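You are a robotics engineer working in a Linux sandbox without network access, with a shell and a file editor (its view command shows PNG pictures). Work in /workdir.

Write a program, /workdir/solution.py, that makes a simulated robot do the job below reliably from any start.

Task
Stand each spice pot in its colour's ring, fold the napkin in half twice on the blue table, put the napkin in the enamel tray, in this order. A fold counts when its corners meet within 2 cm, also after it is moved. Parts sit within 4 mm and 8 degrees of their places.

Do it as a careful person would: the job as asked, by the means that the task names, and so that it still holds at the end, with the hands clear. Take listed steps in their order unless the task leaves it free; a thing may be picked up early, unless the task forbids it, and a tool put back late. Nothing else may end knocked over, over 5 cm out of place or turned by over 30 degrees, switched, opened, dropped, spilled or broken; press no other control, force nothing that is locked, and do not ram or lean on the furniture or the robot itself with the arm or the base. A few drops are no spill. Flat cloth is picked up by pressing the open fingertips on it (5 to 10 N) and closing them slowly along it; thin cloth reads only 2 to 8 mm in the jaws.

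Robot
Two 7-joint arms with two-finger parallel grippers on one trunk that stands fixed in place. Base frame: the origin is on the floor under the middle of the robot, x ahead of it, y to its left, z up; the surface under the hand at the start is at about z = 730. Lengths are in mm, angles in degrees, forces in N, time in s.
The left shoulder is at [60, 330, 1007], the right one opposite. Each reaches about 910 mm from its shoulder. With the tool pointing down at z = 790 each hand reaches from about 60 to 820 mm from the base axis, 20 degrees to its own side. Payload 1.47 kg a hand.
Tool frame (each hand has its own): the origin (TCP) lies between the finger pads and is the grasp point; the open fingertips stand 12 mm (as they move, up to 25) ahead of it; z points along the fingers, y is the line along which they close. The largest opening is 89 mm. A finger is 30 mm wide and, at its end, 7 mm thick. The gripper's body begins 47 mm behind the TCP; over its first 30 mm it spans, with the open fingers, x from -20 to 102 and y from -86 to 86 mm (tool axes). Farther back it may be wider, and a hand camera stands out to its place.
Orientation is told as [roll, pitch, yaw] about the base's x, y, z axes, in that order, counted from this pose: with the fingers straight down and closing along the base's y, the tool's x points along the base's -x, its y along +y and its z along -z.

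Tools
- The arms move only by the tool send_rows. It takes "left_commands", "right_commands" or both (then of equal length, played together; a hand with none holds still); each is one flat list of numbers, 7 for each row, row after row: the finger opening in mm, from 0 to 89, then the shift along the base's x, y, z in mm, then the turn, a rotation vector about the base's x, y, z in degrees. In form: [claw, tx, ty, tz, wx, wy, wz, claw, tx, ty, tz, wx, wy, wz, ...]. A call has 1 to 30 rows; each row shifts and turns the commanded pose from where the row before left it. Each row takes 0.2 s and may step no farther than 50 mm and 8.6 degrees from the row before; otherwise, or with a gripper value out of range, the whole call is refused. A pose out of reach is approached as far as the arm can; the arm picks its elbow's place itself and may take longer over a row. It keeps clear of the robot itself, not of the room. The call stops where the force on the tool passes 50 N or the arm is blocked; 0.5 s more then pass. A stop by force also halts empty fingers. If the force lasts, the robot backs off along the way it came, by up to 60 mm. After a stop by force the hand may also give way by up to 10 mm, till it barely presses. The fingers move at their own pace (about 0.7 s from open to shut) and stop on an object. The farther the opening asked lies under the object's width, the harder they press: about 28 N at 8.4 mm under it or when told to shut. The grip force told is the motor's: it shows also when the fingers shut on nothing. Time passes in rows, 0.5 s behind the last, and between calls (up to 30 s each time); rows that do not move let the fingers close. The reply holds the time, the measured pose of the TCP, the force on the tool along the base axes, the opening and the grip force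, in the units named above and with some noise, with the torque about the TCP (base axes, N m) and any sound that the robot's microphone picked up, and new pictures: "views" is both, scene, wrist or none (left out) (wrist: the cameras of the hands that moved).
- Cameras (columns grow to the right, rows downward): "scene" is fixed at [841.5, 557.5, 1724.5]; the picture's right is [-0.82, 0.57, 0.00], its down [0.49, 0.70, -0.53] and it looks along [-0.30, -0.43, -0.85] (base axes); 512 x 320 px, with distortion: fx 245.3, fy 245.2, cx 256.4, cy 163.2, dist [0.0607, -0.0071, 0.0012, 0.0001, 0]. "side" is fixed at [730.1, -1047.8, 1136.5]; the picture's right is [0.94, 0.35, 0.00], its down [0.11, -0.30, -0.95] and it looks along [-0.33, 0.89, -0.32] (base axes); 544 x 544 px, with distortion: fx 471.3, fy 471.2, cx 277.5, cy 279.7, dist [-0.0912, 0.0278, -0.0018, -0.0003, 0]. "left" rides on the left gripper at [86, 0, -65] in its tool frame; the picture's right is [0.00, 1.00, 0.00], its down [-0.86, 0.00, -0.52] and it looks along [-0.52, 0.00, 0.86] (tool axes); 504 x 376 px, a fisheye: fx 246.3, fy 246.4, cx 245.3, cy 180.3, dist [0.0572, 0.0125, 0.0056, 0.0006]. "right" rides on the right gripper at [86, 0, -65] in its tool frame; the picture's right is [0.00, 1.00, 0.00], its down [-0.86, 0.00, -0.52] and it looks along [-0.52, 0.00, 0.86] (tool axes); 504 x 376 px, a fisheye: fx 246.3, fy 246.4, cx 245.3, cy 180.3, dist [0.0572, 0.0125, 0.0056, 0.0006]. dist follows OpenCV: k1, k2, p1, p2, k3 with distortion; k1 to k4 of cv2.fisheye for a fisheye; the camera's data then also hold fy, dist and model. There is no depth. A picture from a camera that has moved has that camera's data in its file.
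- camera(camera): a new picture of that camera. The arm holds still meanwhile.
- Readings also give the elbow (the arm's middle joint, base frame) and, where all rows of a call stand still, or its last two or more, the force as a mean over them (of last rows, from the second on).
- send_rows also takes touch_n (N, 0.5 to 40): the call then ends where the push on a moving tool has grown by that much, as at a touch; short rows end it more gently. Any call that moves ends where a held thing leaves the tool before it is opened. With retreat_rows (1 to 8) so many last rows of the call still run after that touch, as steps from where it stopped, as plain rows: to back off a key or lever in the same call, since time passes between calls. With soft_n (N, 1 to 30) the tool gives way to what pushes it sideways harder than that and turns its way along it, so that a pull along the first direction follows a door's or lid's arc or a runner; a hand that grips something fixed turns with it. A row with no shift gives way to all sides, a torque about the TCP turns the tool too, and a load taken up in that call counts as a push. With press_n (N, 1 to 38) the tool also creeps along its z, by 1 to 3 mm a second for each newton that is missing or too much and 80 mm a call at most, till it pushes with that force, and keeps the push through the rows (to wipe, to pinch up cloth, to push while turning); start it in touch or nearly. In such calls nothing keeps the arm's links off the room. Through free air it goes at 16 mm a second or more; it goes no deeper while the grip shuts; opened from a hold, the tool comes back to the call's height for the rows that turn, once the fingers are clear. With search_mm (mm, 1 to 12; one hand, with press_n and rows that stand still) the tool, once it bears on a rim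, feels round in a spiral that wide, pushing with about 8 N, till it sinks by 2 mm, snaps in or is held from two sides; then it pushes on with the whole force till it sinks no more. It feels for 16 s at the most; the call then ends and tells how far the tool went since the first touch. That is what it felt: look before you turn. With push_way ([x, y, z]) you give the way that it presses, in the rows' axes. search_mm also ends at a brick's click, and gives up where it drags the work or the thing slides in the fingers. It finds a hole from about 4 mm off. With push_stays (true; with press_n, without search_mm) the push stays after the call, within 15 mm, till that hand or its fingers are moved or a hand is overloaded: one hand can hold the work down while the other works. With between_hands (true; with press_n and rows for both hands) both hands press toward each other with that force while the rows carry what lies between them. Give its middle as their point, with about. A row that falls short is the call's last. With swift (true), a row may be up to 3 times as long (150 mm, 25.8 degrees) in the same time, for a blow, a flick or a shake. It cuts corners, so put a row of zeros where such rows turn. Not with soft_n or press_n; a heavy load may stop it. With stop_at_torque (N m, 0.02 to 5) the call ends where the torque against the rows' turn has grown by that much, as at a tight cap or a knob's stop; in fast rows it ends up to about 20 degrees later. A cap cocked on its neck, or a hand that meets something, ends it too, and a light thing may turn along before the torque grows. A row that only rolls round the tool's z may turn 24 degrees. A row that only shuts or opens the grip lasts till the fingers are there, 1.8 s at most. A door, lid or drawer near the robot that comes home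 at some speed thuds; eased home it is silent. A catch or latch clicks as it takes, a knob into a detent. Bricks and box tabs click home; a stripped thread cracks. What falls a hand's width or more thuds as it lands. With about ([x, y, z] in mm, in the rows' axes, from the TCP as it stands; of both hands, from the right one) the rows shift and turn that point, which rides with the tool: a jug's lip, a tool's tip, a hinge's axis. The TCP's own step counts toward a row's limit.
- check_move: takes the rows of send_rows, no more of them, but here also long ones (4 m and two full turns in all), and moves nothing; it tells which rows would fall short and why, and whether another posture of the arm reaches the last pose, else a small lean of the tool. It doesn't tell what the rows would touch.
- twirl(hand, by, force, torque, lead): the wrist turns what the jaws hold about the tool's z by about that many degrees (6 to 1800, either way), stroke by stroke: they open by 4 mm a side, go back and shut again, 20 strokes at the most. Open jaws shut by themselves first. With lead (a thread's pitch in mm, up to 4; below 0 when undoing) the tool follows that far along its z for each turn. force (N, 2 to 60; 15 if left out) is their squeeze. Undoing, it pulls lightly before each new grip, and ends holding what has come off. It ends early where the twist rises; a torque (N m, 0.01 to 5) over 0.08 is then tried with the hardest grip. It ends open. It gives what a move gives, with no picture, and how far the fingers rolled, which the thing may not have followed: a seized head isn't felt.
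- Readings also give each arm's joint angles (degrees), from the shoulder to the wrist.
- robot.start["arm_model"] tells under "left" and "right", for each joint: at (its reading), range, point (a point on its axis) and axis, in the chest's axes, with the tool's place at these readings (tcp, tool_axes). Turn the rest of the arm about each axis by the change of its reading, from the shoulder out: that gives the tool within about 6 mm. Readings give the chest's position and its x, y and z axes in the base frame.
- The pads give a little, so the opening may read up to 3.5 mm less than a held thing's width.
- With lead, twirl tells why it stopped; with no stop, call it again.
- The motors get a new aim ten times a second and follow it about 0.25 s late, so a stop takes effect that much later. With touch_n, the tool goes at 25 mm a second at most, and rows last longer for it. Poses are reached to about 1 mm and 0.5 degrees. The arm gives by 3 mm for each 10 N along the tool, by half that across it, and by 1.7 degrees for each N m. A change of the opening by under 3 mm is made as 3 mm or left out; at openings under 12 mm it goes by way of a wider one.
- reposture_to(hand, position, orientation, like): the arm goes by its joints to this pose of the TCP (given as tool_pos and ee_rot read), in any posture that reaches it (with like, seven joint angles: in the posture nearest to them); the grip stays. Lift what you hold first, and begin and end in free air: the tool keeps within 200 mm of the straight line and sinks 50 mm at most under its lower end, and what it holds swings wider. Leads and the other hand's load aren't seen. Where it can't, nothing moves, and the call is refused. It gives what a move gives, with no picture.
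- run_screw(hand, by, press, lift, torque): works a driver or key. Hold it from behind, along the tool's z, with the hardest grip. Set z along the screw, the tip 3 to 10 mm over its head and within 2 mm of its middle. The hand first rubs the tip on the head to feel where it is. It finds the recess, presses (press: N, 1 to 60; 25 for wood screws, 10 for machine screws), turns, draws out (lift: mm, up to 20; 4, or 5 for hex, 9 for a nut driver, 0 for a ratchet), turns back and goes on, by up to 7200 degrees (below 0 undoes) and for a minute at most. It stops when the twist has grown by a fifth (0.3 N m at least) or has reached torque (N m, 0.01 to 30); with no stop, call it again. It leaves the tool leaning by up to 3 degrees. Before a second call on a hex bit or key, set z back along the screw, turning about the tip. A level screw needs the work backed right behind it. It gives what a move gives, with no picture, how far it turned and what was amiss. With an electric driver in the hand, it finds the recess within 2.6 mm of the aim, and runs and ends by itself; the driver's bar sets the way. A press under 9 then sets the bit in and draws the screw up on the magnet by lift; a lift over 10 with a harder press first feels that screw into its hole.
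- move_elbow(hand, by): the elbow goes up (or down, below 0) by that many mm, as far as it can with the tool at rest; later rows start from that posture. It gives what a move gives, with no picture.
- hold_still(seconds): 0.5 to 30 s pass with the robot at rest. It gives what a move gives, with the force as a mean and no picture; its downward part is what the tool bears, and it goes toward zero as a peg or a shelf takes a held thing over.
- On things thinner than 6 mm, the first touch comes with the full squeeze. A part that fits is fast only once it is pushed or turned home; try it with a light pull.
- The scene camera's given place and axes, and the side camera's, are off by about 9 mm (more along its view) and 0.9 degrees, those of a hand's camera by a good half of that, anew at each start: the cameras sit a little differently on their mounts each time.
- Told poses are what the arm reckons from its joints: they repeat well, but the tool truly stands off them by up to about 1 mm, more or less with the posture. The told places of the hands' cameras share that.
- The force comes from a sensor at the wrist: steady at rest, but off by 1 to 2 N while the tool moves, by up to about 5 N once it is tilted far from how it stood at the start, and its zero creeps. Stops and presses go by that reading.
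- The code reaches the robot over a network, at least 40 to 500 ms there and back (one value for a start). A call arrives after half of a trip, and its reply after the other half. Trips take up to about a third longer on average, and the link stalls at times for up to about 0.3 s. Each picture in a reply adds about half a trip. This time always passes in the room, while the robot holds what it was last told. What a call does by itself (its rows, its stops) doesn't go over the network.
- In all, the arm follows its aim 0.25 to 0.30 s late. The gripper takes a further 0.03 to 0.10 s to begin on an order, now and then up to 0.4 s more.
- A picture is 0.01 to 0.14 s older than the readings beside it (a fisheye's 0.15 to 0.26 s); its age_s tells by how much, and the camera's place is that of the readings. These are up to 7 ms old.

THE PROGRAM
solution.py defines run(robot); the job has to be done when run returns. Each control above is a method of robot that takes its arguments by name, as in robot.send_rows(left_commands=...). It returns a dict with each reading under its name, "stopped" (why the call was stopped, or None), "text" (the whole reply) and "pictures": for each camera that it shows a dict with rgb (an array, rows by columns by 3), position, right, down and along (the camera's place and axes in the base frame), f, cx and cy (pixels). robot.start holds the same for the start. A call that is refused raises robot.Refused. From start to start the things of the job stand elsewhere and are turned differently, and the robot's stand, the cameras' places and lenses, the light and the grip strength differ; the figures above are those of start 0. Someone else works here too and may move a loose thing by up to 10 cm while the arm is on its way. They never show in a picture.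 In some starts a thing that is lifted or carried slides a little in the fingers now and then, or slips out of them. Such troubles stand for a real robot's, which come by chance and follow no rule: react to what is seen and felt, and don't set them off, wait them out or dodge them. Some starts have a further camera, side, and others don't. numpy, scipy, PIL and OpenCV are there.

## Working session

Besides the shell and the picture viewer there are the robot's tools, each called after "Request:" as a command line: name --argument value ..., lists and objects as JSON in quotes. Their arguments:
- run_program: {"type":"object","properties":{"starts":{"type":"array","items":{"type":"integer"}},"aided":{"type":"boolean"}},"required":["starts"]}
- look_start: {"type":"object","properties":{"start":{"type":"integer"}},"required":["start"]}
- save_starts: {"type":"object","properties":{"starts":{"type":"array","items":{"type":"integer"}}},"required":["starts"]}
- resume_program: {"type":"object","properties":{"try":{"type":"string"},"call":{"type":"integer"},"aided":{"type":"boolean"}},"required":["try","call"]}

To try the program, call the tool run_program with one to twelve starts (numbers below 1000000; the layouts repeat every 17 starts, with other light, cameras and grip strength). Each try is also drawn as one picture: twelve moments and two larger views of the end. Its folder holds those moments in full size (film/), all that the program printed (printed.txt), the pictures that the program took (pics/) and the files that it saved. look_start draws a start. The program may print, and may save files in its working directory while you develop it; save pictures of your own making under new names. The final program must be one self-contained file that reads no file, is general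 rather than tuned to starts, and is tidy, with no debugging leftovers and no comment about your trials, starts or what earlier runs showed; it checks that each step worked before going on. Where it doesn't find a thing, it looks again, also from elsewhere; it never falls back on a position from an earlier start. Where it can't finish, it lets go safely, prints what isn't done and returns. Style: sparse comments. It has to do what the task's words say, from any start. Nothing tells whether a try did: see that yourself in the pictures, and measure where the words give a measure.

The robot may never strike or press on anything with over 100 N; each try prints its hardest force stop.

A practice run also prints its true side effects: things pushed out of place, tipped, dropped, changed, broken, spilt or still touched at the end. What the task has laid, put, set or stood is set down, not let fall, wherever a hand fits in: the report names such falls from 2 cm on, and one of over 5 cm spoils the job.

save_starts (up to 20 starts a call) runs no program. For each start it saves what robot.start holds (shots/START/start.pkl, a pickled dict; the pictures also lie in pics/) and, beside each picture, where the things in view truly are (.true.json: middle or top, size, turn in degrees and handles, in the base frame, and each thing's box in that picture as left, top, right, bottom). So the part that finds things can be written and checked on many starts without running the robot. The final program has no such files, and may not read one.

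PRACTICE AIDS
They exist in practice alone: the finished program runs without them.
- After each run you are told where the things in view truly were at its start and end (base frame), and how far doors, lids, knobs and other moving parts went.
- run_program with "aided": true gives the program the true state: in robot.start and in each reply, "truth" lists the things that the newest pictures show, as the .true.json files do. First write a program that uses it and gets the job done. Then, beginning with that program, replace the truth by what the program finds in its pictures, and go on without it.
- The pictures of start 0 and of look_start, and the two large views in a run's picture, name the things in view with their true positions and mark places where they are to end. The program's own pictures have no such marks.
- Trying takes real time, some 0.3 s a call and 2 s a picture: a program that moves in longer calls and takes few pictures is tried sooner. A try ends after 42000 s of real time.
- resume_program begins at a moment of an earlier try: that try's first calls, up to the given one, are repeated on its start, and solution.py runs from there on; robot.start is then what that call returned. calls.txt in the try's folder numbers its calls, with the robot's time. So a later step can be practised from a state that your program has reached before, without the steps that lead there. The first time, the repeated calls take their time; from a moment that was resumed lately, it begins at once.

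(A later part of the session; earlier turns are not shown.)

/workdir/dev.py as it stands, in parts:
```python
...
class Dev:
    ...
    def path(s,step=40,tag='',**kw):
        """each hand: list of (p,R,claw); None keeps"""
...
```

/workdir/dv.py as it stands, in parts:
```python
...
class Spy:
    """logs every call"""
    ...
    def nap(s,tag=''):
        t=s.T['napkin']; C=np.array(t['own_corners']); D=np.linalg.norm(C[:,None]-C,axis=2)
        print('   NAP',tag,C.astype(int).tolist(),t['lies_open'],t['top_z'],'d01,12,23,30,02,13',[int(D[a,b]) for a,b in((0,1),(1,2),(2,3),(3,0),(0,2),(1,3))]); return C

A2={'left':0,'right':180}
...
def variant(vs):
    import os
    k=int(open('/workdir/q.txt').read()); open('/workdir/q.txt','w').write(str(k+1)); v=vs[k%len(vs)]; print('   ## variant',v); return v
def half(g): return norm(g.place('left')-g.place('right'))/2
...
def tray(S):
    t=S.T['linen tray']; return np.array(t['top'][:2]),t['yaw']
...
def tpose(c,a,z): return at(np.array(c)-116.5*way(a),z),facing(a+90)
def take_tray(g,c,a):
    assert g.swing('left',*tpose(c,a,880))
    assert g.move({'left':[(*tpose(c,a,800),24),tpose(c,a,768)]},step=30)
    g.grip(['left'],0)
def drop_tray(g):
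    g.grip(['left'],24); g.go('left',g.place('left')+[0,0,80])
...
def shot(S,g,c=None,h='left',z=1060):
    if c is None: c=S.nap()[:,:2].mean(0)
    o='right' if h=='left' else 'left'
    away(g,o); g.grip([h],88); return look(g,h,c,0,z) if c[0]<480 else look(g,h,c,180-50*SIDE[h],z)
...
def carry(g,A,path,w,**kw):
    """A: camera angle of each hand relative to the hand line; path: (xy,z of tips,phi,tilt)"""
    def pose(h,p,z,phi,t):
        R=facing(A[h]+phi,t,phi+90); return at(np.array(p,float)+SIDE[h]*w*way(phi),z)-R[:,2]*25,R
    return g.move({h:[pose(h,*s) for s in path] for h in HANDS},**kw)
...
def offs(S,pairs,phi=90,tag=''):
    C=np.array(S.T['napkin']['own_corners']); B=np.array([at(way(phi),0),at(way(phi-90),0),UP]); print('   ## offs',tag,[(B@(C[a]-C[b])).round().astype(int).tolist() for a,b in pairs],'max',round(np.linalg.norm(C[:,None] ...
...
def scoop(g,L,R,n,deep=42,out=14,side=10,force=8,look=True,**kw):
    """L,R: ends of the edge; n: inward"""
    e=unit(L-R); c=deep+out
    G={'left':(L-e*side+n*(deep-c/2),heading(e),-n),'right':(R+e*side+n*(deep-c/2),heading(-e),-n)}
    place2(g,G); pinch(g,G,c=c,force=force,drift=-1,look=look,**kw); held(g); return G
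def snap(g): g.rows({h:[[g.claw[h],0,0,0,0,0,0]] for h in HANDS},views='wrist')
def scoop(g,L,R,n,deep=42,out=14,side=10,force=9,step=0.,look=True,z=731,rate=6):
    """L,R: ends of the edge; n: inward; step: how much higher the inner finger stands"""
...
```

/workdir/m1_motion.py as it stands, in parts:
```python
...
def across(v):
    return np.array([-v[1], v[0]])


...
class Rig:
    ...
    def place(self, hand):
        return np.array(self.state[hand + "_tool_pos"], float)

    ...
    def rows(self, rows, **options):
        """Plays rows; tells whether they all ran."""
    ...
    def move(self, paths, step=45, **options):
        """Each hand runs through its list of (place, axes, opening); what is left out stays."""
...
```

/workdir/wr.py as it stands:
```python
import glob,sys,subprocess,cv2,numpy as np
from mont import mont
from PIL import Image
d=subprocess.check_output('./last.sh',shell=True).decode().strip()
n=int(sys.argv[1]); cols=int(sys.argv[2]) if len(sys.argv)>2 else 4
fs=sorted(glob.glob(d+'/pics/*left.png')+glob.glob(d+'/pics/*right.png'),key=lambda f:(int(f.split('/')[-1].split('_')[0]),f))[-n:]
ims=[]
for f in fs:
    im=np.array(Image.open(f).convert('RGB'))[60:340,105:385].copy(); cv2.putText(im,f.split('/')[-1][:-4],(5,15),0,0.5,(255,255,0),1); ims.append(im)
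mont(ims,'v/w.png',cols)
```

View /workdir/v/x.png

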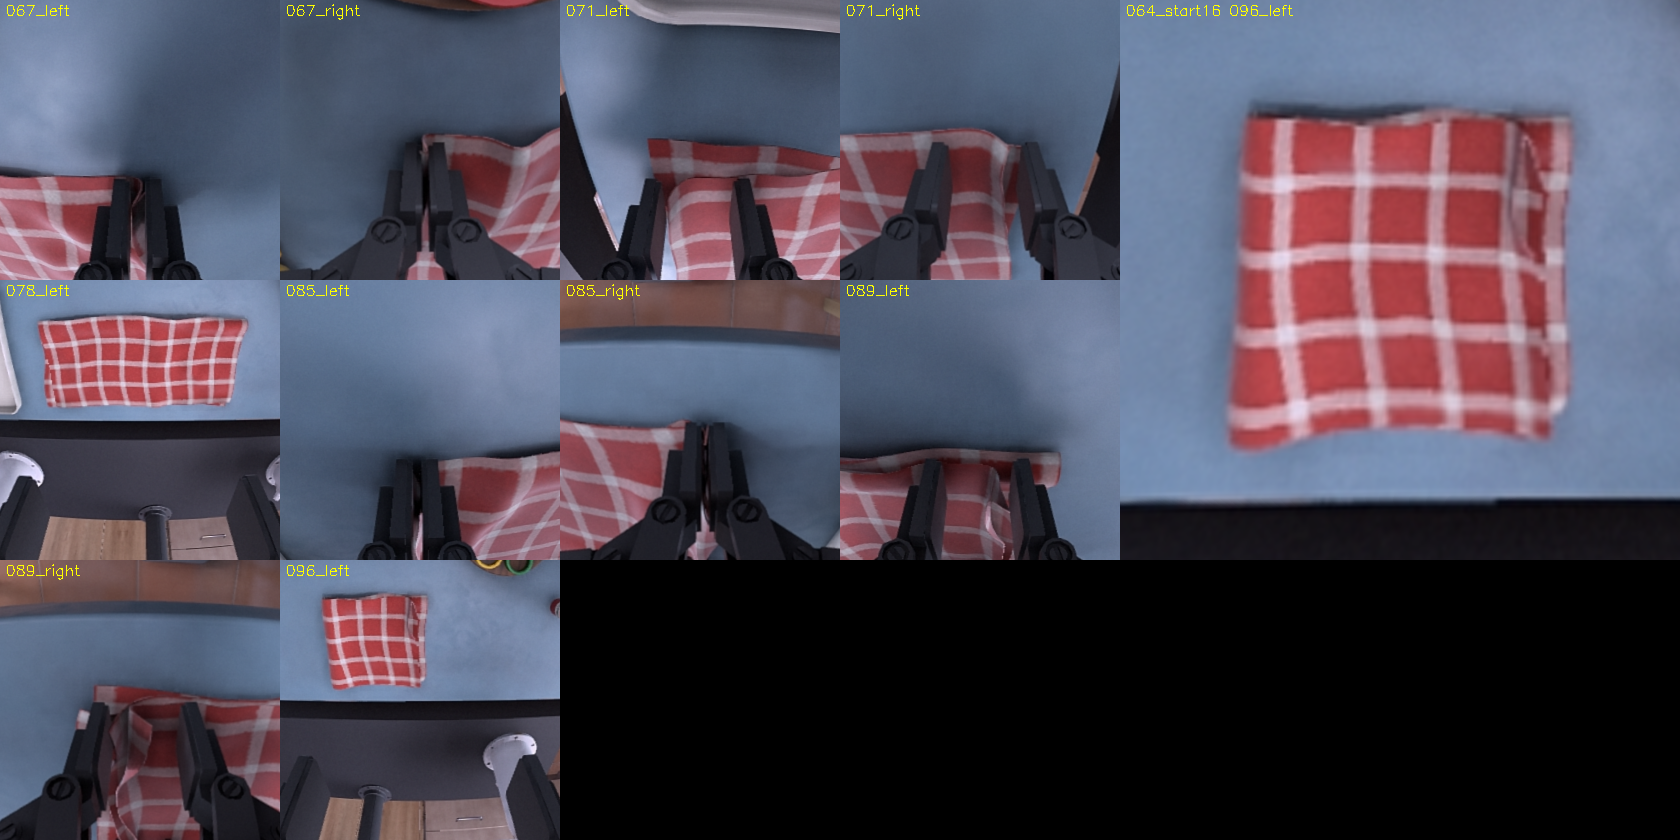

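```bash
cd /workdir; ls; echo; cat m1_motion.py; echo ------; cat solution.py
```

```text
__pycache__
cam.py
crop.py
dev.py
dump.py
dump2.py
dv.py
dv_old.py
kin.py
last.sh
lat.py
m1_motion.py
map.py
mont.py
o.sh
oo.sh
orth.py
pics
q.txt
runs
shots
show.sh
solution.py
start0
t1.py
t2.py
t3.py
t4.py
truth.py
v
v.sh
vv.py
wr.py
wx.py
zoom.py

import numpy as np
import cv2
from scipy import ndimage as ndi
from scipy.optimize import least_squares, linear_sum_assignment
from scipy.spatial.transform import Rotation

HANDS = ("left", "right")
SIDE = {"left": 1, "right": -1}
DOWN = np.diag([-1.0, 1.0, -1.0])
UP = np.array([0.0, 0.0, 1.0])
OPEN = 88


class Trouble(Exception):
    pass


def norm(v):
    return float(np.linalg.norm(v))


def unit(v):
    return np.asarray(v, float) / (norm(v) + 1e-9)


def heading(v):
    return float(np.degrees(np.arctan2(v[1], v[0])))


def way(angle):
    return np.array([np.cos(np.radians(angle)), np.sin(np.radians(angle))])


def across(v):
    return np.array([-v[1], v[0]])


def wrap(angle, period=360):
    return (angle + period / 2) % period - period / 2


def at(xy, z):
    return np.array([xy[0], xy[1], z], float)


def turn(vector):
    return Rotation.from_rotvec(vector, degrees=True).as_matrix()


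def facing(angle, lean=0.0, toward=None):
    """Tool pointing down, its camera on the side `angle`, its fingertips leaning out `toward`."""
    toward = angle if toward is None else toward
    return turn(-lean * at(across(way(toward)), 0)) @ turn((angle + 180) * UP) @ DOWN


def reach_of_tips(opening):
    return float(np.interp(opening, [0, 20, 40, 60, 75, 89], [25, 26, 24.8, 21.7, 17.6, 12.5]))


class Arm:
    def __init__(self, model, start):
        axes, chest = np.array(start["chest axes"], float), np.array(start["chest position"], float)
        self.zero, self.range = np.array(model["at"], float), np.array(model["range"], float)
        self.points = np.array(model["point"]) @ axes + chest
        self.axes = np.array([unit(a) for a in np.array(model["axis"]) @ axes])
        self.tcp = np.array(model["tcp"]) @ axes + chest
        self.tool = (np.array(model["tool_axes"]) @ axes).T
        self.shoulder = self.points[1]

    def forward(self, q):
        R, t, points, axes = np.eye(3), np.zeros(3), [], []
        for point, axis, angle in zip(self.points, self.axes, q - self.zero):
            points.append(R @ point + t)
            axes.append(R @ axis)
            Q = cv2.Rodrigues(axes[-1] * np.radians(angle))[0]
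            R, t = Q @ R, Q @ (t - points[-1]) + points[-1]
        return R @ self.tcp + t, R @ self.tool, np.array(points), np.array(axes)

    def posture(self, p, R, wrist=25, elbow=0):
        """Joint angles for this pose, or None: the last joint near `wrist`, the elbow swung out by `elbow`."""
        q = np.array([heading(p - self.shoulder) * np.sign(self.axes[0, 2]), 10, 0, 100, 0, 70, 0.0])
        if elbow:
            q[:3] += [-elbow, 25, elbow]
        _, now, _, axes = self.forward(q)
        q[6] = Rotation.from_matrix(R @ now.T).as_rotvec(degrees=True) @ axes[6]
        freedom = np.array([1, 1, 0.02, 1, 1, 1, 1])
        for _ in range(40):
            x, now, points, axes = self.forward(q)
            error = np.r_[p - x, 200 * Rotation.from_matrix(R @ now.T).as_rotvec()]
            if norm(error) < 1:
                q[6] = wrap(q[6] - wrist) + wrist
                return q
            J = np.vstack([np.cross(axes, x - points).T, 200 * axes.T])
            dq = np.degrees(freedom * (J.T @ np.linalg.solve(J * freedom @ J.T + 200 * np.eye(6), error)))
            q += dq * min(1, 20 / np.abs(dq).max())
            q[:6] = np.clip(q[:6], self.range[:6, 0] + 3, self.range[:6, 1] - 3)
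            q[3] = max(q[3], 28)
        return None

    def reaches(self, p, R):
        q = self.posture(p, R, wrist=0)
        return q is not None and abs(q[6]) < 165


class Rig:
    def __init__(self, robot):
        self.robot, self.state = robot, robot.start
        self.arm = {h: Arm(robot.start["arm_model"][h], robot.start) for h in HANDS}
        self.claw = {h: OPEN if self.gap(h) > 80 else self.gap(h) * (self.gap(h) > 15) for h in HANDS}

    def place(self, hand):
        return np.array(self.state[hand + "_tool_pos"], float)

    def axes(self, hand):
        return Rotation.from_euler("xyz", self.state[hand + "_ee_rot"], degrees=True).as_matrix() @ DOWN

    def gap(self, hand):
        return self.state[hand + "_finger_gap"]

    def force(self, hand):
        return np.array(self.state[hand + "_contact_force"], float)

    def joints(self, hand):
        return np.array(self.state[hand + "_joint angles"], float)

    def rows(self, rows, **options):
        """Plays rows; tells whether they all ran."""
        for hand, table in rows.items():
            table = np.array(table, float).reshape(-1, 7)
            self.claw[hand] = table[-1, 0]
            options[hand + "_commands"] = table.ravel().tolist()
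        self.state = self.robot.send_rows(**options)
        return not self.state["stopped"] and "out of reach" not in self.state["text"]

    def move(self, paths, step=45, **options):
        """Each hand runs through its list of (place, axes, opening); what is left out stays."""
        now = {h: (self.place(h), self.axes(h), self.claw[h]) for h in paths}
        rows = {h: [] for h in paths}
        for goals in zip(*paths.values()):
            legs = {}
            for hand, goal in zip(paths, goals):
                goal = [a if b is None else b for a, b in zip(now[hand], [*goal, None, None])]
                spin = Rotation.from_matrix(goal[1] @ now[hand][1].T).as_rotvec(degrees=True)
                legs[hand] = np.r_[np.asarray(goal[0], float) - now[hand][0], spin]
                now[hand] = goal
            n = int(np.ceil(max(max(norm(d[:3]) / step, norm(d[3:]) / 8, 1) for d in legs.values())))
            for hand, leg in legs.items():
                rows[hand] += [[now[hand][2], *(leg / n)]] * n
        count = len(next(iter(rows.values())))
        return all(self.rows({h: r[k:k + 30] for h, r in rows.items()}, **options) for k in range(0, count, 30))

    def go(self, hand, place=None, axes=None, opening=None, **options):
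        return self.move({hand: [(place, axes, opening)]}, **options)

    def grip(self, hands, opening, **options):
        return self.rows({h: [[opening, 0, 0, 0, 0, 0, 0]] * 2 for h in hands}, **options)

    def swing(self, hand, place, axes, **manner):
        """Through free air to a pose, with the elbow up and the wrist unwound."""
        place = np.asarray(place, float)
        q = self.arm[hand].posture(place, axes, **manner)
        if q is None:
            return False
        q[6] = np.clip(q[6], -172, 172)
        rot = Rotation.from_matrix(axes @ DOWN).as_euler("xyz", degrees=True)
        try:
            self.state = self.robot.reposture_to(
                hand=hand, position=place.tolist(), orientation=rot.tolist(), like=q.tolist())
        except self.robot.Refused:
            return False
        return not self.state["stopped"] and norm(self.place(hand) - place) < 8
------
import sys; sys.path.insert(0,'/workdir')
from dv import *
def run(robot):
    S=Spy(robot); g=Rig(S); C=S.nap()[:,:2]; pairs=[(1,0),(2,3)]
    deep=44; side=12; a,b=(C[1]+C[2])/2,(C[0]+C[3])/2; e=unit(C[1]-C[2]); n=across(e)
    scoop(g,C[1],C[2],n,deep=deep,out=10,side=side,step=1.0); S.nap('scooped')
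    e=unit(C[0]-C[3]); w=half(g)+3; assert arc(g,a,b,heading(e),w,deep); C=S.nap('over')[:,:2]
    finish(S,g,C[3]-e*3,'right',e,across(e),deep,side,736,'f1',pairs,w=w,ahead=9); shot(S,g)
    C=S.nap()[:,:2]; pairs=[(0,1),(3,2),(0,3),(1,2)]
    b,a=(C[2]+C[3])/2,(C[0]+C[1])/2; n=unit(b-a); e=across(n); phi=heading(e); away(g,'left')
    scoop(g,a+e*166,a,n,deep=deep,out=12,side=side,step=1.8); S.nap('scooped'); offs(S,pairs,phi,'scooped'); print('##',g.joints('left'),g.joints('right'))
    assert arc(g,a+e*83,b+e*83,phi,half(g),deep); offs(S,pairs,phi,'over')
    C=S.nap('over')[:,:2]; b=(C[2]+C[3])/2
    finish(S,g,b,'right',e,n,deep,side,739,'f2',pairs,ahead=2); shot(S,g)
```

```bash
cd /workdir; cat dv.py; echo -----; cat cam.py; echo ----; cat lat.py; echo ---; cat truth.py; cat last.sh oo.sh
```

```text
import sys,time,glob,numpy as np
src=''.join(open(f).read()+'\n\n' for f in sorted(glob.glob('/workdir/m[0-9]_*.py')))
exec(compile(src,'lib','exec'))
np.set_printoptions(precision=1,suppress=True,linewidth=200)
class Spy:
    """logs every call"""
    def __init__(s,robot,path='log.txt'):
        s.r=robot; s.start=robot.start; s.Refused=robot.Refused; s.T={}; s.take(robot.start); sys.stdout=open(path,'w',buffering=1); s.n=0
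    def take(s,r):
        for t in r.get('truth',[]): s.T[t['name']]=t
    def __getattr__(s,name):
        f=getattr(s.r,name)
        def call(**kw):
            t=time.time(); s.n+=1
            try: r=f(**kw)
            except s.Refused as e: print(s.n,name,'REFUSED',str(e)[:200]); raise
            s.take(r)
            if 'left_tool_pos' in r:
                hs=[h for h in('left','right') if h+'_commands' in kw or kw.get('hand')==h]
                o=' '.join(f'{k}={v}' for k,v in kw.items() if k in('press_n','touch_n','search_mm'))
                print(s.n,name[:4],o,f"{time.time()-t:.0f}s t{r['t']:.0f}",(r['stopped'] or '')[:60],*[f"|{h[0]} {np.round(r[h+'_tool_pos']).astype(int)} y{r[h+'_ee_rot'][2]:.0f} F{np.round(r[h+'_contact_force']).astype(int)} gap{r[h+'_finger_gap']} g{r[h+'_gripper_force']:.0f}"+(f" q{np.round(r[h+'_joint angles']).astype(int)}" if name!='send_rows' else '') for h in hs])
                for l in r['text'].split('\n'):
                    if not l.startswith(('stopped in','t:','left_','right_','chest','left joints','right joints')): print('     >',l[:200])
            return r
        return call
    def nap(s,tag=''):
        t=s.T['napkin']; C=np.array(t['own_corners']); D=np.linalg.norm(C[:,None]-C,axis=2)
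        print('   NAP',tag,C.astype(int).tolist(),t['lies_open'],t['top_z'],'d01,12,23,30,02,13',[int(D[a,b]) for a,b in((0,1),(1,2),(2,3),(3,0),(0,2),(1,3))]); return C

A2={'left':0,'right':180}
LAY=[(673,318),(484,248),(524,129),(632,366),(493,372),(681,411),(566,313),(682,400),(590,306),(666,388),(452,312),(529,266),(659,418),(521,295),(693,186),(638,304),(527,278)]
def variant(vs):
    import os
    k=int(open('/workdir/q.txt').read()); open('/workdir/q.txt','w').write(str(k+1)); v=vs[k%len(vs)]; print('   ## variant',v); return v
def half(g): return norm(g.place('left')-g.place('right'))/2
def stretch(g,n=25,f=1.5):
    u=unit(g.place('left')-g.place('right'))*4
    g.rows({h:[[0,*(SIDE[h]*u),0,0,0]]*n for h in HANDS},touch_n=f); print('   span',round(2*half(g))); return half(g)-2
def look(g,h,c,a=0,z=1040):
    g.swing(h,at(np.array(c)+way(a)*150,z),facing(a)); r=g.robot.camera(camera=h); return r['pictures'][h]
def table(S):
    t=S.T['blue table']['top']; return t[0]-430,t[1]
def tray(S):
    t=S.T['linen tray']; return np.array(t['top'][:2]),t['yaw']
def layout(S): return int(np.argmin([norm(tray(S)[0]-p) for p in LAY]))
def place2(g,G,z=860):
    for h,(p,a,_) in G.items():
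        if not g.swing(h,at(p,z),facing(a)): print('   ## swing failed',h)
def away(g,h='right'): g.swing(h,[380,SIDE[h]*420,1000],facing(SIDE[h]*90))
def tpose(c,a,z): return at(np.array(c)-116.5*way(a),z),facing(a+90)
def take_tray(g,c,a):
    assert g.swing('left',*tpose(c,a,880))
    assert g.move({'left':[(*tpose(c,a,800),24),tpose(c,a,768)]},step=30)
    g.grip(['left'],0)
def drop_tray(g):
    g.grip(['left'],24); g.go('left',g.place('left')+[0,0,80])
def held(g,hs=HANDS):
    for h in hs: assert 0.6<g.gap(h)<16,(h,g.gap(h))
def unpinch(g,U,c=36,force=5,rate=6.,lift=60,z=731):
    g.move({h:[(at(g.place(h),z+25+1),)] for h in U})
    g.rows({h:[[0,0,0,0,0,0,0]]*3 for h in U},press_n=force)
    ks=list(np.arange(12,c+1,rate)); prev=[0]+ks
    g.rows({h:[[k,u[0]*(k-p)/2,u[1]*(k-p)/2,reach_of_tips(k)-reach_of_tips(p),0,0,0] for k,p in zip(ks,prev)]+[[ks[-1],0,0,0,0,0,0]] for h,u in U.items()},press_n=force)
    g.rows({h:[[ks[-1],0,0,d,0,0,0] for d in(10,lift/2,lift/2)] for h in U})
def shot(S,g,c=None,h='left',z=1060):
    if c is None: c=S.nap()[:,:2].mean(0)
    o='right' if h=='left' else 'left'
    away(g,o); g.grip([h],88); return look(g,h,c,0,z) if c[0]<480 else look(g,h,c,180-50*SIDE[h],z)
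def corner_grips(L,R,inn,side=12,deep=30):
    G={}
    for h,p,q,n in(('left',L,R,inn[0]),('right',R,L,inn[1])):
        e=across(n)*np.sign(across(n)@(q-p)); G[h]=(p+e*side+n*deep,heading(-e),-n)
    return G
def carry(g,A,path,w,**kw):
    """A: camera angle of each hand relative to the hand line; path: (xy,z of tips,phi,tilt)"""
    def pose(h,p,z,phi,t):
        R=facing(A[h]+phi,t,phi+90); return at(np.array(p,float)+SIDE[h]*w*way(phi),z)-R[:,2]*25,R
    return g.move({h:[pose(h,*s) for s in path] for h in HANDS},**kw)
def lay(S,g,A,O,w,Lh,d,flip,xn,yc,c=42):
    x0=xn+215-d*175; t=-15*(d<0); P=lambda s:np.array([x0+d*s,yc])
    assert carry(g,A,[(P(-20),731+Lh+25,90,t)],w); w=stretch(g,20,2); S.nap('hang')
    assert carry(g,A,[(P(-25),731+Lh+3,90,t),(P(30),731+Lh-25,90,t),(P(Lh-25),770,90,0),(P(Lh+22),760,90,0)],w,step=35)
    if flip:
        assert carry(g,A,[(P(Lh+30),742,90,0)],w); g.grip(HANDS,50); g.move({h:[(g.place(h)+[20*d,0,60],)] for h in HANDS})
    else:
        assert carry(g,A,[(P(Lh+15),734,90,0)],w,step=10); unpinch(g,O,c=c,force=8)
    return S.nap('free')[:,:2]
def edge(S,g,i,j,flip,xn,yc,**kw):
    C=S.nap()[:,:2]; k=(2*i-j)%4; l=(2*j-i)%4
    n=across(unit(C[i]-C[j])); n=n*np.sign(n@(C[k]-C[i]))
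    return cycle(S,g,C[i],C[j],[unit(unit(C[k]-C[i])+n),unit(unit(C[l]-C[j])+n)],flip,xn,yc,**kw)
def pinch(g,G,c=46,z=731,force=8,rate=6.,above=50,look=False,lean=0,drift=0,last=16):
    """G: hand -> (centre, camera angle, outward direction along the closing line); drift -1: inner finger stays"""
    P={}
    for h,(p,a,o) in G.items():
        R=facing(a,lean*norm(o),heading(-o)); P[h]=(at(p,z+c/2*abs(np.sin(np.radians(lean*norm(o)))))-R[:,2]*reach_of_tips(c),R)
    assert g.move({h:[(p+UP*d,R,c) for d in(above,3)] for h,(p,R) in P.items()})
    g.rows({h:[[c,0,0,0,0,0,0]]*3 for h in G},press_n=force)
    ks=np.linspace(c,last,int(round((c-last)/rate))+1)
    g.rows({h:[[k,*(o*drift*(j-k)/2),reach_of_tips(k)-reach_of_tips(j),0,0,0] for j,k in zip(ks,ks[1:])]+[[0,*(o*drift*last/4),0,0,0,0]]*2+[[0,0,0,0,0,0,0]] for h,(p,a,o) in G.items()},press_n=force,**({'views':'wrist'} if look else {}))
    print('   gaps',[(g.gap(h),g.state[h+'_gripper_force']) for h in G])
def cycle(S,g,L,R,inn,flip,xn,yc,c=46,deep=31,side=10,lat=0.35):
    phi=heading(L-R)%360; phi=phi-360*(phi>270); G=corner_grips(L,R,inn,side,deep)
    d=1 if (inn[0]@way(phi-90)<0)!=flip else -1
    place2(g,G); pinch(g,G,c=c); held(g)
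    A={h:90-90*SIDE[h] for h in G}; m=(g.place('left')+g.place('right'))[:2]/2; w=half(g)-5; Lh=294
    x0=xn+215-d*175; t=-15*(d<0)
    assert carry(g,A,[(m,780,phi,0),((m+[x0,yc])/2,930,(phi+90)/2,t)],w)
    return lay(S,g,A,{h:np.array([d,SIDE[h]*lat]) for h in G},w,Lh,d,flip,xn,yc,42)
def crease(g,L,R,c,side=12,force=8,**kw):
    e=unit(L-R); G={'left':(L-e*side,heading(e),e*0),'right':(R+e*side,heading(-e),e*0)}
    place2(g,G); pinch(g,G,c=c,force=force,**kw); held(g); return (L+R)/2,heading(e)
def offs(S,pairs,phi=90,tag=''):
    C=np.array(S.T['napkin']['own_corners']); B=np.array([at(way(phi),0),at(way(phi-90),0),UP]); print('   ## offs',tag,[(B@(C[a]-C[b])).round().astype(int).tolist() for a,b in pairs],'max',round(np.linalg.norm(C[:,None]-C,axis=2).max()))
def lay_half(S,g,o,phi,d,w,Lh,pairs,z=731,top=735):
    n=way(phi-90)*d; P=lambda s:o+n*(s-85)
    assert carry(g,A2,[(P(-15),z+Lh+25,phi,0)],w)
    assert carry(g,A2,[(P(-20),z+Lh+4,phi,0),(P(25),z+Lh-20,phi,0),(P(Lh-25),z+35,phi,0),(P(Lh+5),z+15,phi,0),(P(Lh+12),top,phi,0)],w,step=20); offs(S,pairs,phi,'laid')
    g.grip(HANDS,16); g.move({h:[(g.place(h)+at(n*28,3),),(g.place(h)+at(n*35,70),)] for h in HANDS},step=15); S.nap('free'); offs(S,pairs,phi,'free')
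def scoop(g,L,R,n,deep=42,out=14,side=10,force=8,look=True,**kw):
    """L,R: ends of the edge; n: inward"""
    e=unit(L-R); c=deep+out
    G={'left':(L-e*side+n*(deep-c/2),heading(e),-n),'right':(R+e*side+n*(deep-c/2),heading(-e),-n)}
    place2(g,G); pinch(g,G,c=c,force=force,drift=-1,look=look,**kw); held(g); return G
def snap(g): g.rows({h:[[g.claw[h],0,0,0,0,0,0]] for h in HANDS},views='wrist')
def scoop(g,L,R,n,deep=42,out=14,side=10,force=9,step=0.,look=True,z=731,rate=6):
    """L,R: ends of the edge; n: inward; step: how much higher the inner finger stands"""
    e=unit(L-R); c=deep+out; P={'left':L-e*side+n*deep,'right':R+e*side+n*deep}; A={'left':heading(e),'right':heading(-e)}
    def pose(h,k):
        R=facing(A[h],np.degrees(np.arcsin(step/(max(k,16)+7))),heading(n)); return at(P[h]-n*k/2,z+step/2)-R[:,2]*reach_of_tips(k),R
    place2(g,{h:(P[h]-n*c/2,A[h],0) for h in P})
    assert g.move({h:[(pose(h,c)[0]+UP*d,pose(h,c)[1],c) for d in(40,3)] for h in P})
    g.rows({h:[[c,0,0,0,0,0,0]]*4 for h in P},press_n=force)
    ks=list(np.linspace(c,16,int(round((c-16)/rate))+1)); rows={}
    for h in P:
        rows[h]=[]
        for j,k in zip(ks,ks[1:]):
            (p,R0),(q,R1)=pose(h,j),pose(h,k); rows[h].append([k,*(q-p),*Rotation.from_matrix(R1@R0.T).as_rotvec(degrees=True)])
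        rows[h]+=[[0,*(n*3),0,0,0,0]]*2+[[0,0,0,0,0,0,0]]*3
    g.rows(rows,press_n=force,**({'views':'wrist'} if look else {})); print('   gaps',[(g.gap(h),g.state[h+'_gripper_force']) for h in P]); held(g)
def hands(g,P,steps,phi,**kw):
    """P: hand -> xy; steps: (shift xy, tip z)"""
    return g.move({h:[(at(P[h]+d,z+25),facing(A2[h]+phi)) for d,z in steps] for h in P},**kw)
def finish(S,g,L,R,n,deep,side,z,tag,pairs,open_to=36,ahead=8):
    """L,R: where the held corners are to land; n: direction of travel"""
    e=unit(L-R); phi=heading(e); w=min(half(g)+2,norm(L-R)/2-side); m=(L+R)/2-n*(deep-ahead)
    P={h:m+SIDE[h]*w*e for h in HANDS}; print('   ## half',round(half(g),1),round(norm(L-R)/2-side,1))
    assert hands(g,P,[(-n*22,z+24),(-n*4,z+10),(n*0,z)],phi,step=12); offs(S,pairs,phi,tag+' down')
    g.rows({h:[[k,*(n*open_to/6),0,0,0,0] for k in np.arange(1,4)*open_to/3] for h in HANDS},views='wrist'); offs(S,pairs,phi,tag+' opened')
    g.move({h:[(g.place(h)+at(n*(deep+8),0),),(g.place(h)+at(n*(deep+10),70),)] for h in HANDS},step=12); S.nap('free'); offs(S,pairs,phi,tag+' swept')
def finish(S,g,anchor,hand,e,n,deep,side,z,tag,pairs,open_to=32,ahead=8,w=None,sweep=True):
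    """anchor: where the corner held by `hand` is to land; e: toward the left hand; n: direction of travel"""
    phi=heading(e); w=w or half(g); m=anchor-SIDE[hand]*e*(side+w)-n*(deep-ahead)
    P={h:m+SIDE[h]*w*e for h in HANDS}
    assert hands(g,P,[(-n*22,z+24),(-n*4,z+10),(n*0,z)],phi,step=12); offs(S,pairs,phi,tag+' down')
    g.rows({h:[[k,*(n*open_to/6),0,0,0,0] for k in np.arange(1,4)*open_to/3] for h in HANDS},views='wrist'); offs(S,pairs,phi,tag+' opened')
    d=(deep+8)*sweep
    g.move({h:[(g.place(h)+at(n*d,0),),(g.place(h)+at(n*(d+2),70),)] for h in HANDS},step=12); S.nap('free'); offs(S,pairs,phi,tag+' swept')
def place2(g,G,z=860):
    row=abs(wrap(G['left'][1]))<40 if len(G)==2 else False
    for h in (('right','left') if row else G):
        kw={'left':{'elbow':75},'right':{'wrist':-100}}[h] if row else {}
        if not g.swing(h,at(G[h][0],z),facing(G[h][1]),**kw): print('   ## swing failed',h)
def arc(g,a,b,phi,w,deep,z=731):
    """a: middle of the held edge, b: where it goes"""
    n=unit(b-a); L=norm(b-a); r=L/2-deep; m=(a+b)/2
    return carry(g,A2,[(m+n*r*x,z+r*y,phi,0) for x,y in((-.95,.16),(-.75,.43),(-.3,.72),(.25,.72),(.65,.45))],w,step=22)
-----
import numpy as np, cv2
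def project(pic, P):
    P=np.asarray(P,float); d=P-np.asarray(pic['position'],float)
    x,y,z=d@np.asarray(pic['right']),d@np.asarray(pic['down']),d@np.asarray(pic['along'])
    k=pic['dist']
    if pic['model']=='fisheye':
        r=np.hypot(x,y)+1e-9; t=np.arctan2(r,z); t2=t*t
        td=t*(1+t2*(k[0]+t2*(k[1]+t2*(k[2]+t2*k[3]))))
        u,v=td*x/r,td*y/r
    else:
        z=np.maximum(z,1e-3); a,b=x/z,y/z; r2=a*a+b*b
        g=1+r2*(k[0]+r2*(k[1]+r2*k[4]))
        u=a*g+2*k[2]*a*b+k[3]*(r2+2*a*a); v=b*g+k[2]*(r2+2*b*b)+2*k[3]*a*b
    return np.stack([pic['f']*u+pic['cx'],pic['fy']*v+pic['cy']],-1)
def ortho(pic,x0,x1,y0,y1,z,res=1.0):
    xs=np.arange(x1,x0,-res); ys=np.arange(y1,y0,-res)
    X,Y=np.meshgrid(xs,ys,indexing='ij')
    uv=project(pic,np.stack([X,Y,np.full_like(X,z)],-1)).astype(np.float32)
    return cv2.remap(pic['rgb'],uv[...,0],uv[...,1],cv2.INTER_CUBIC)
import json
from PIL import Image
def loadpic(f):
    f=f[:-4] if f.endswith('.png') else f
    p=json.load(open(f+'.json')); p['rgb']=np.array(Image.open(f+'.png').convert('RGB'))
    for k in('position','right','down','along','dist'): p[k]=np.array(p[k],float)
    return p
----
import numpy as np, cv2
from scipy import ndimage as ndi
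from cam import *
def top_view(pic,x0,x1,y0,y1,z=731,res=1.0):
    X,Y=np.meshgrid(np.arange(x0,x1,res),np.arange(y0,y1,res),indexing='ij')
    uv=project(pic,np.stack([X,Y,np.full_like(X,z)],-1)).astype(np.float32)
    return cv2.remap(pic['rgb'].astype(np.float32),uv[...,0],uv[...,1],cv2.INTER_CUBIC).clip(0,255)
def cloth_mask(im):
    L=np.log(cv2.GaussianBlur(im,(0,0),1.0)+6)
    rb=L[...,0]-L[...,2]; rg=L[...,0]-L[...,1]; gb=L[...,1]-L[...,2]
    red=(rg>0.4)&(gb<0.25)
    red=ndi.binary_opening(red,iterations=2)
    near=cv2.dilate(red.astype(np.uint8),cv2.getStructuringElement(cv2.MORPH_ELLIPSE,(33,33)))>0
    m=near&(rb>-0.08)&(im.sum(-1)>150)&(gb<0.25)
    m=ndi.binary_fill_holes(ndi.binary_opening(m,iterations=1))
    lab,n=ndi.label(m); k=1+np.argmax(ndi.sum(red,lab,range(1,n+1)))
    return lab==k,rg
def cells(mask,rg):
    w=mask.astype(np.float32); loc=cv2.GaussianBlur(rg*w,(0,0),12)/(cv2.GaussianBlur(w,(0,0),12)+1e-6)
    c=ndi.binary_opening(mask&(rg>0.85*loc),iterations=2)
    lab,n=ndi.label(c); out=[]
    for k,s in enumerate(ndi.find_objects(lab)):
        P=np.argwhere(lab[s]==k+1)+[s[0].start,s[1].start]
        if not 350<len(P)<1500: continue
        (cx,cy),(a,b),ang=cv2.minAreaRect(P.astype(np.float32))
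        if min(a,b)<13 or max(a,b)>46: continue
        out.append((*P.mean(0),np.radians(ang),len(P)/((a+1)*(b+1)),len(P)))
    return np.array(out)
def lattice(C,pitch=40):
    P=C[:,:2]; best={}; used=set()
    for s in np.argsort(-C[:,3]):
        if s in used: continue
        u=pitch*np.array([np.cos(C[s,2]),np.sin(C[s,2])]); G={(0,0):s}; B={(0,0):np.array([u,[-u[1],u[0]]])}; todo=[(0,0)]
        while todo:
            ij=todo.pop(0)
            for ax,sg in((0,1),(0,-1),(1,1),(1,-1)):
                nb=(ij[0]+sg*(ax==0),ij[1]+sg*(ax==1))
                if nb in G: continue
                d=np.linalg.norm(P-(P[G[ij]]+sg*B[ij][ax]),axis=1); k=int(d.argmin())
                if d[k]>11 or k in G.values(): continue
                G[nb]=k; b=B[ij].copy(); v=sg*(P[k]-P[G[ij]])+b[ax]; b[ax]=pitch*v/np.linalg.norm(v); B[nb]=b; todo.append(nb)
        used|=set(G.values())
        if len(G)>len(best): best=G
    return {ij:P[k] for ij,k in best.items()}
---
import json,pickle,glob
def load(s):
    d=pickle.load(open(f'shots/{s}/start.pkl','rb'))
    th={}
    for f in glob.glob(f'shots/{s}/pics/*.true.json'):
        for t in json.load(open(f))['things']: th[t['name']]=t
    return d,th
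ls -d /workdir/runs/* | tail -1
n=$(./last.sh | sed 's/_start.*//'); for d in ${n}_start*; do echo "== ${d##*/}"; grep -E "${1:-NAP (hang|free)|span|gaps|>|REF|Error|##}" $d/log.txt | cut -c1-170; done
```

```bash
cd /workdir; cat runs/049_start16/solution.py; echo; cat vv.py wx.py; cat > solution.py <<'EOF'
import sys; sys.path.insert(0,'/workdir')
from dv import *
def run(robot):
    S=Spy(robot); g=Rig(S); C=S.nap()[:,:2]; pairs=[(0,3),(1,3),(2,3)]
    deep,side,step,flip=variant([(56,16,3,1),(46,14,3,1),(56,16,3,0)])
    c,a=tray(S); take_tray(g,c,a); T=np.array([335,190.])
    g.go('left',*tpose(T,a,768),step=25); drop_tray(g)
    K=np.array([C[:,0].min(),C[:,1].mean()]); n=np.array([1.,0]); e=across(n)
    scoop(g,K+e*168,K,n,deep=deep,out=10,side=side,step=step); S.nap('scooped'); offs(S,pairs,90,'scooped')
    w=half(g); m=(g.place('left')+g.place('right'))[:2]/2; Lh=170-deep+8; d=1 if flip else -1
    P=lambda s:T+n*d*(s-108)
    assert carry(g,A2,[(m+n*5,750,90,0),(m+n*40,800,90,0),(m+n*75,731+Lh+10,90,0),(m+n*75,760+Lh+15,90,0)],w,step=22); snap(g); S.nap('hang'); offs(S,pairs,90,'hang')
    z=735
    assert carry(g,A2,[(P(15),760+Lh+15,90,0),(P(10),z+Lh+4,90,0),(P(30),z+Lh-14,90,0),(P(Lh-28),z+35,90,0),(P(Lh-8),z+18,90,0),(P(Lh),z+8,90,0)],w,step=22); offs(S,pairs,90,'down')
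    g.rows({h:[[k,*(n*d*30/6),0,0,0,0] for k in (10,20,30)] for h in HANDS},views='wrist'); offs(S,pairs,90,'opened')
    g.move({h:[(g.place(h)+at(n*d*(deep+4),0),),(g.place(h)+at(n*d*(deep+6),70),)] for h in HANDS},step=12); S.nap('free'); offs(S,pairs,90,'swept')
    shot(S,g); print(tray(S))
EOF
echo 0 > q.txt
```

```text
import sys; sys.path.insert(0,'/workdir')
from dv import *
def run(robot):
    S=Spy(robot); g=Rig(S); k=layout(S); xn,cy=table(S); c,a=tray(S); sy=S.T['spice stand']['centre'][1]
    kind,flip={5:('A',0),8:('A',1),6:('B',0),16:('B',1)}[k]
    x=xn+140; y=min(385,cy+515); yc=max(sy+77+175,y-118-200); print('plan',y,yc)
    away(g); take_tray(g,c,a)
    assert g.move({'left':[tpose((c+[x+60,y])/2,(a-180)/2,768.5),tpose([x,y],-180,768.5)]},step=25); drop_tray(g)
    c,a=tray(S); C=S.nap()[:,:2]; u=way(a); v=across(u); print('   ##',(C-c)@np.array([u,v]).T)
    v2=(C[2]-c)@v; v1=(C[1]-c)@v
    if kind=='A': G={'right':(c+92*u+min(v2-30,74)*v,heading(-u),v),'left':(c+92*u+max(v1+30,-74)*v,heading(-u),-v)}
    else: G={'right':(c+77*u+min(v2-14,92)*v,heading(v),u),'left':(c+77*u+max(v1+14,-92)*v,heading(-v),-u*-1)}
    place2(g,G); pinch(g,G,c=42,z=735,lean=3,force=9); held(g,G)
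    m=(g.place('left')+g.place('right'))[:2]/2; A={h:G[h][1]-90 for h in G}; w=half(g)
    assert carry(g,A,[(m,815,90,0)],w); assert carry(g,A,[(m+[20,-40],980,90,0),(m+[30,-140],1060,90,0)],w+25)
    lay(S,g,A,{h:G[h][2] for h in G},w+25,300,1 if flip else -1,flip,xn,yc); shot(S,g)

import glob,sys,subprocess
from cam import *; from mont import mont
d=subprocess.check_output('./last.sh',shell=True).decode().strip().split('_start')[0]
n=int(sys.argv[1]); half=float(sys.argv[2]) if len(sys.argv)>2 else 230; px=int(sys.argv[3]) if len(sys.argv)>3 else 400
from lat import cloth_mask, top_view
ims=[]
for r in sorted(glob.glob(d+'_start*')):
    fs=sorted(glob.glob(r+'/pics/*left.png')+glob.glob(r+'/pics/*right.png'),key=lambda f:int(f.split('/')[-1].split('_')[0]))
    fs=[f for f in fs if not f.split('/')[-1].startswith('000')][-n:]
    for f in fs:
        p=loadpic(f)
        try:
            m,_=cloth_mask(top_view(p,150,850,-350,650,731,1.0)); q=np.argwhere(m); c=(q.min(0)+q.max(0))/2+[150,-350]
        except Exception: c=[450,50]
        im=ortho(p,c[0]-half,c[0]+half,c[1]-half,c[1]+half,731,2*half/px); cv2.putText(im,r.split('/')[-1]+' '+f.split('/')[-1][:-4],(5,15),0,0.5,(255,255,0),1); ims.append(im)
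mont(ims,'v/m.png',min(len(ims),int(sys.argv[4]) if len(sys.argv)>4 else 4))
import sys,os,cv2,numpy as np
n=int(sys.argv[1]); os.system(f'python3 wr.py {n} 4; python3 vv.py 1 {sys.argv[2] if len(sys.argv)>2 else 150} 560')
w,b=cv2.imread('v/w.png'),cv2.imread('v/m.png'); H=max(len(w),560)
o=np.zeros((H,w.shape[1]+560,3),np.uint8); o[:len(w),:w.shape[1]]=w; o[:560,w.shape[1]:]=b[:560,:560]; cv2.imwrite('v/x.png',o)
```

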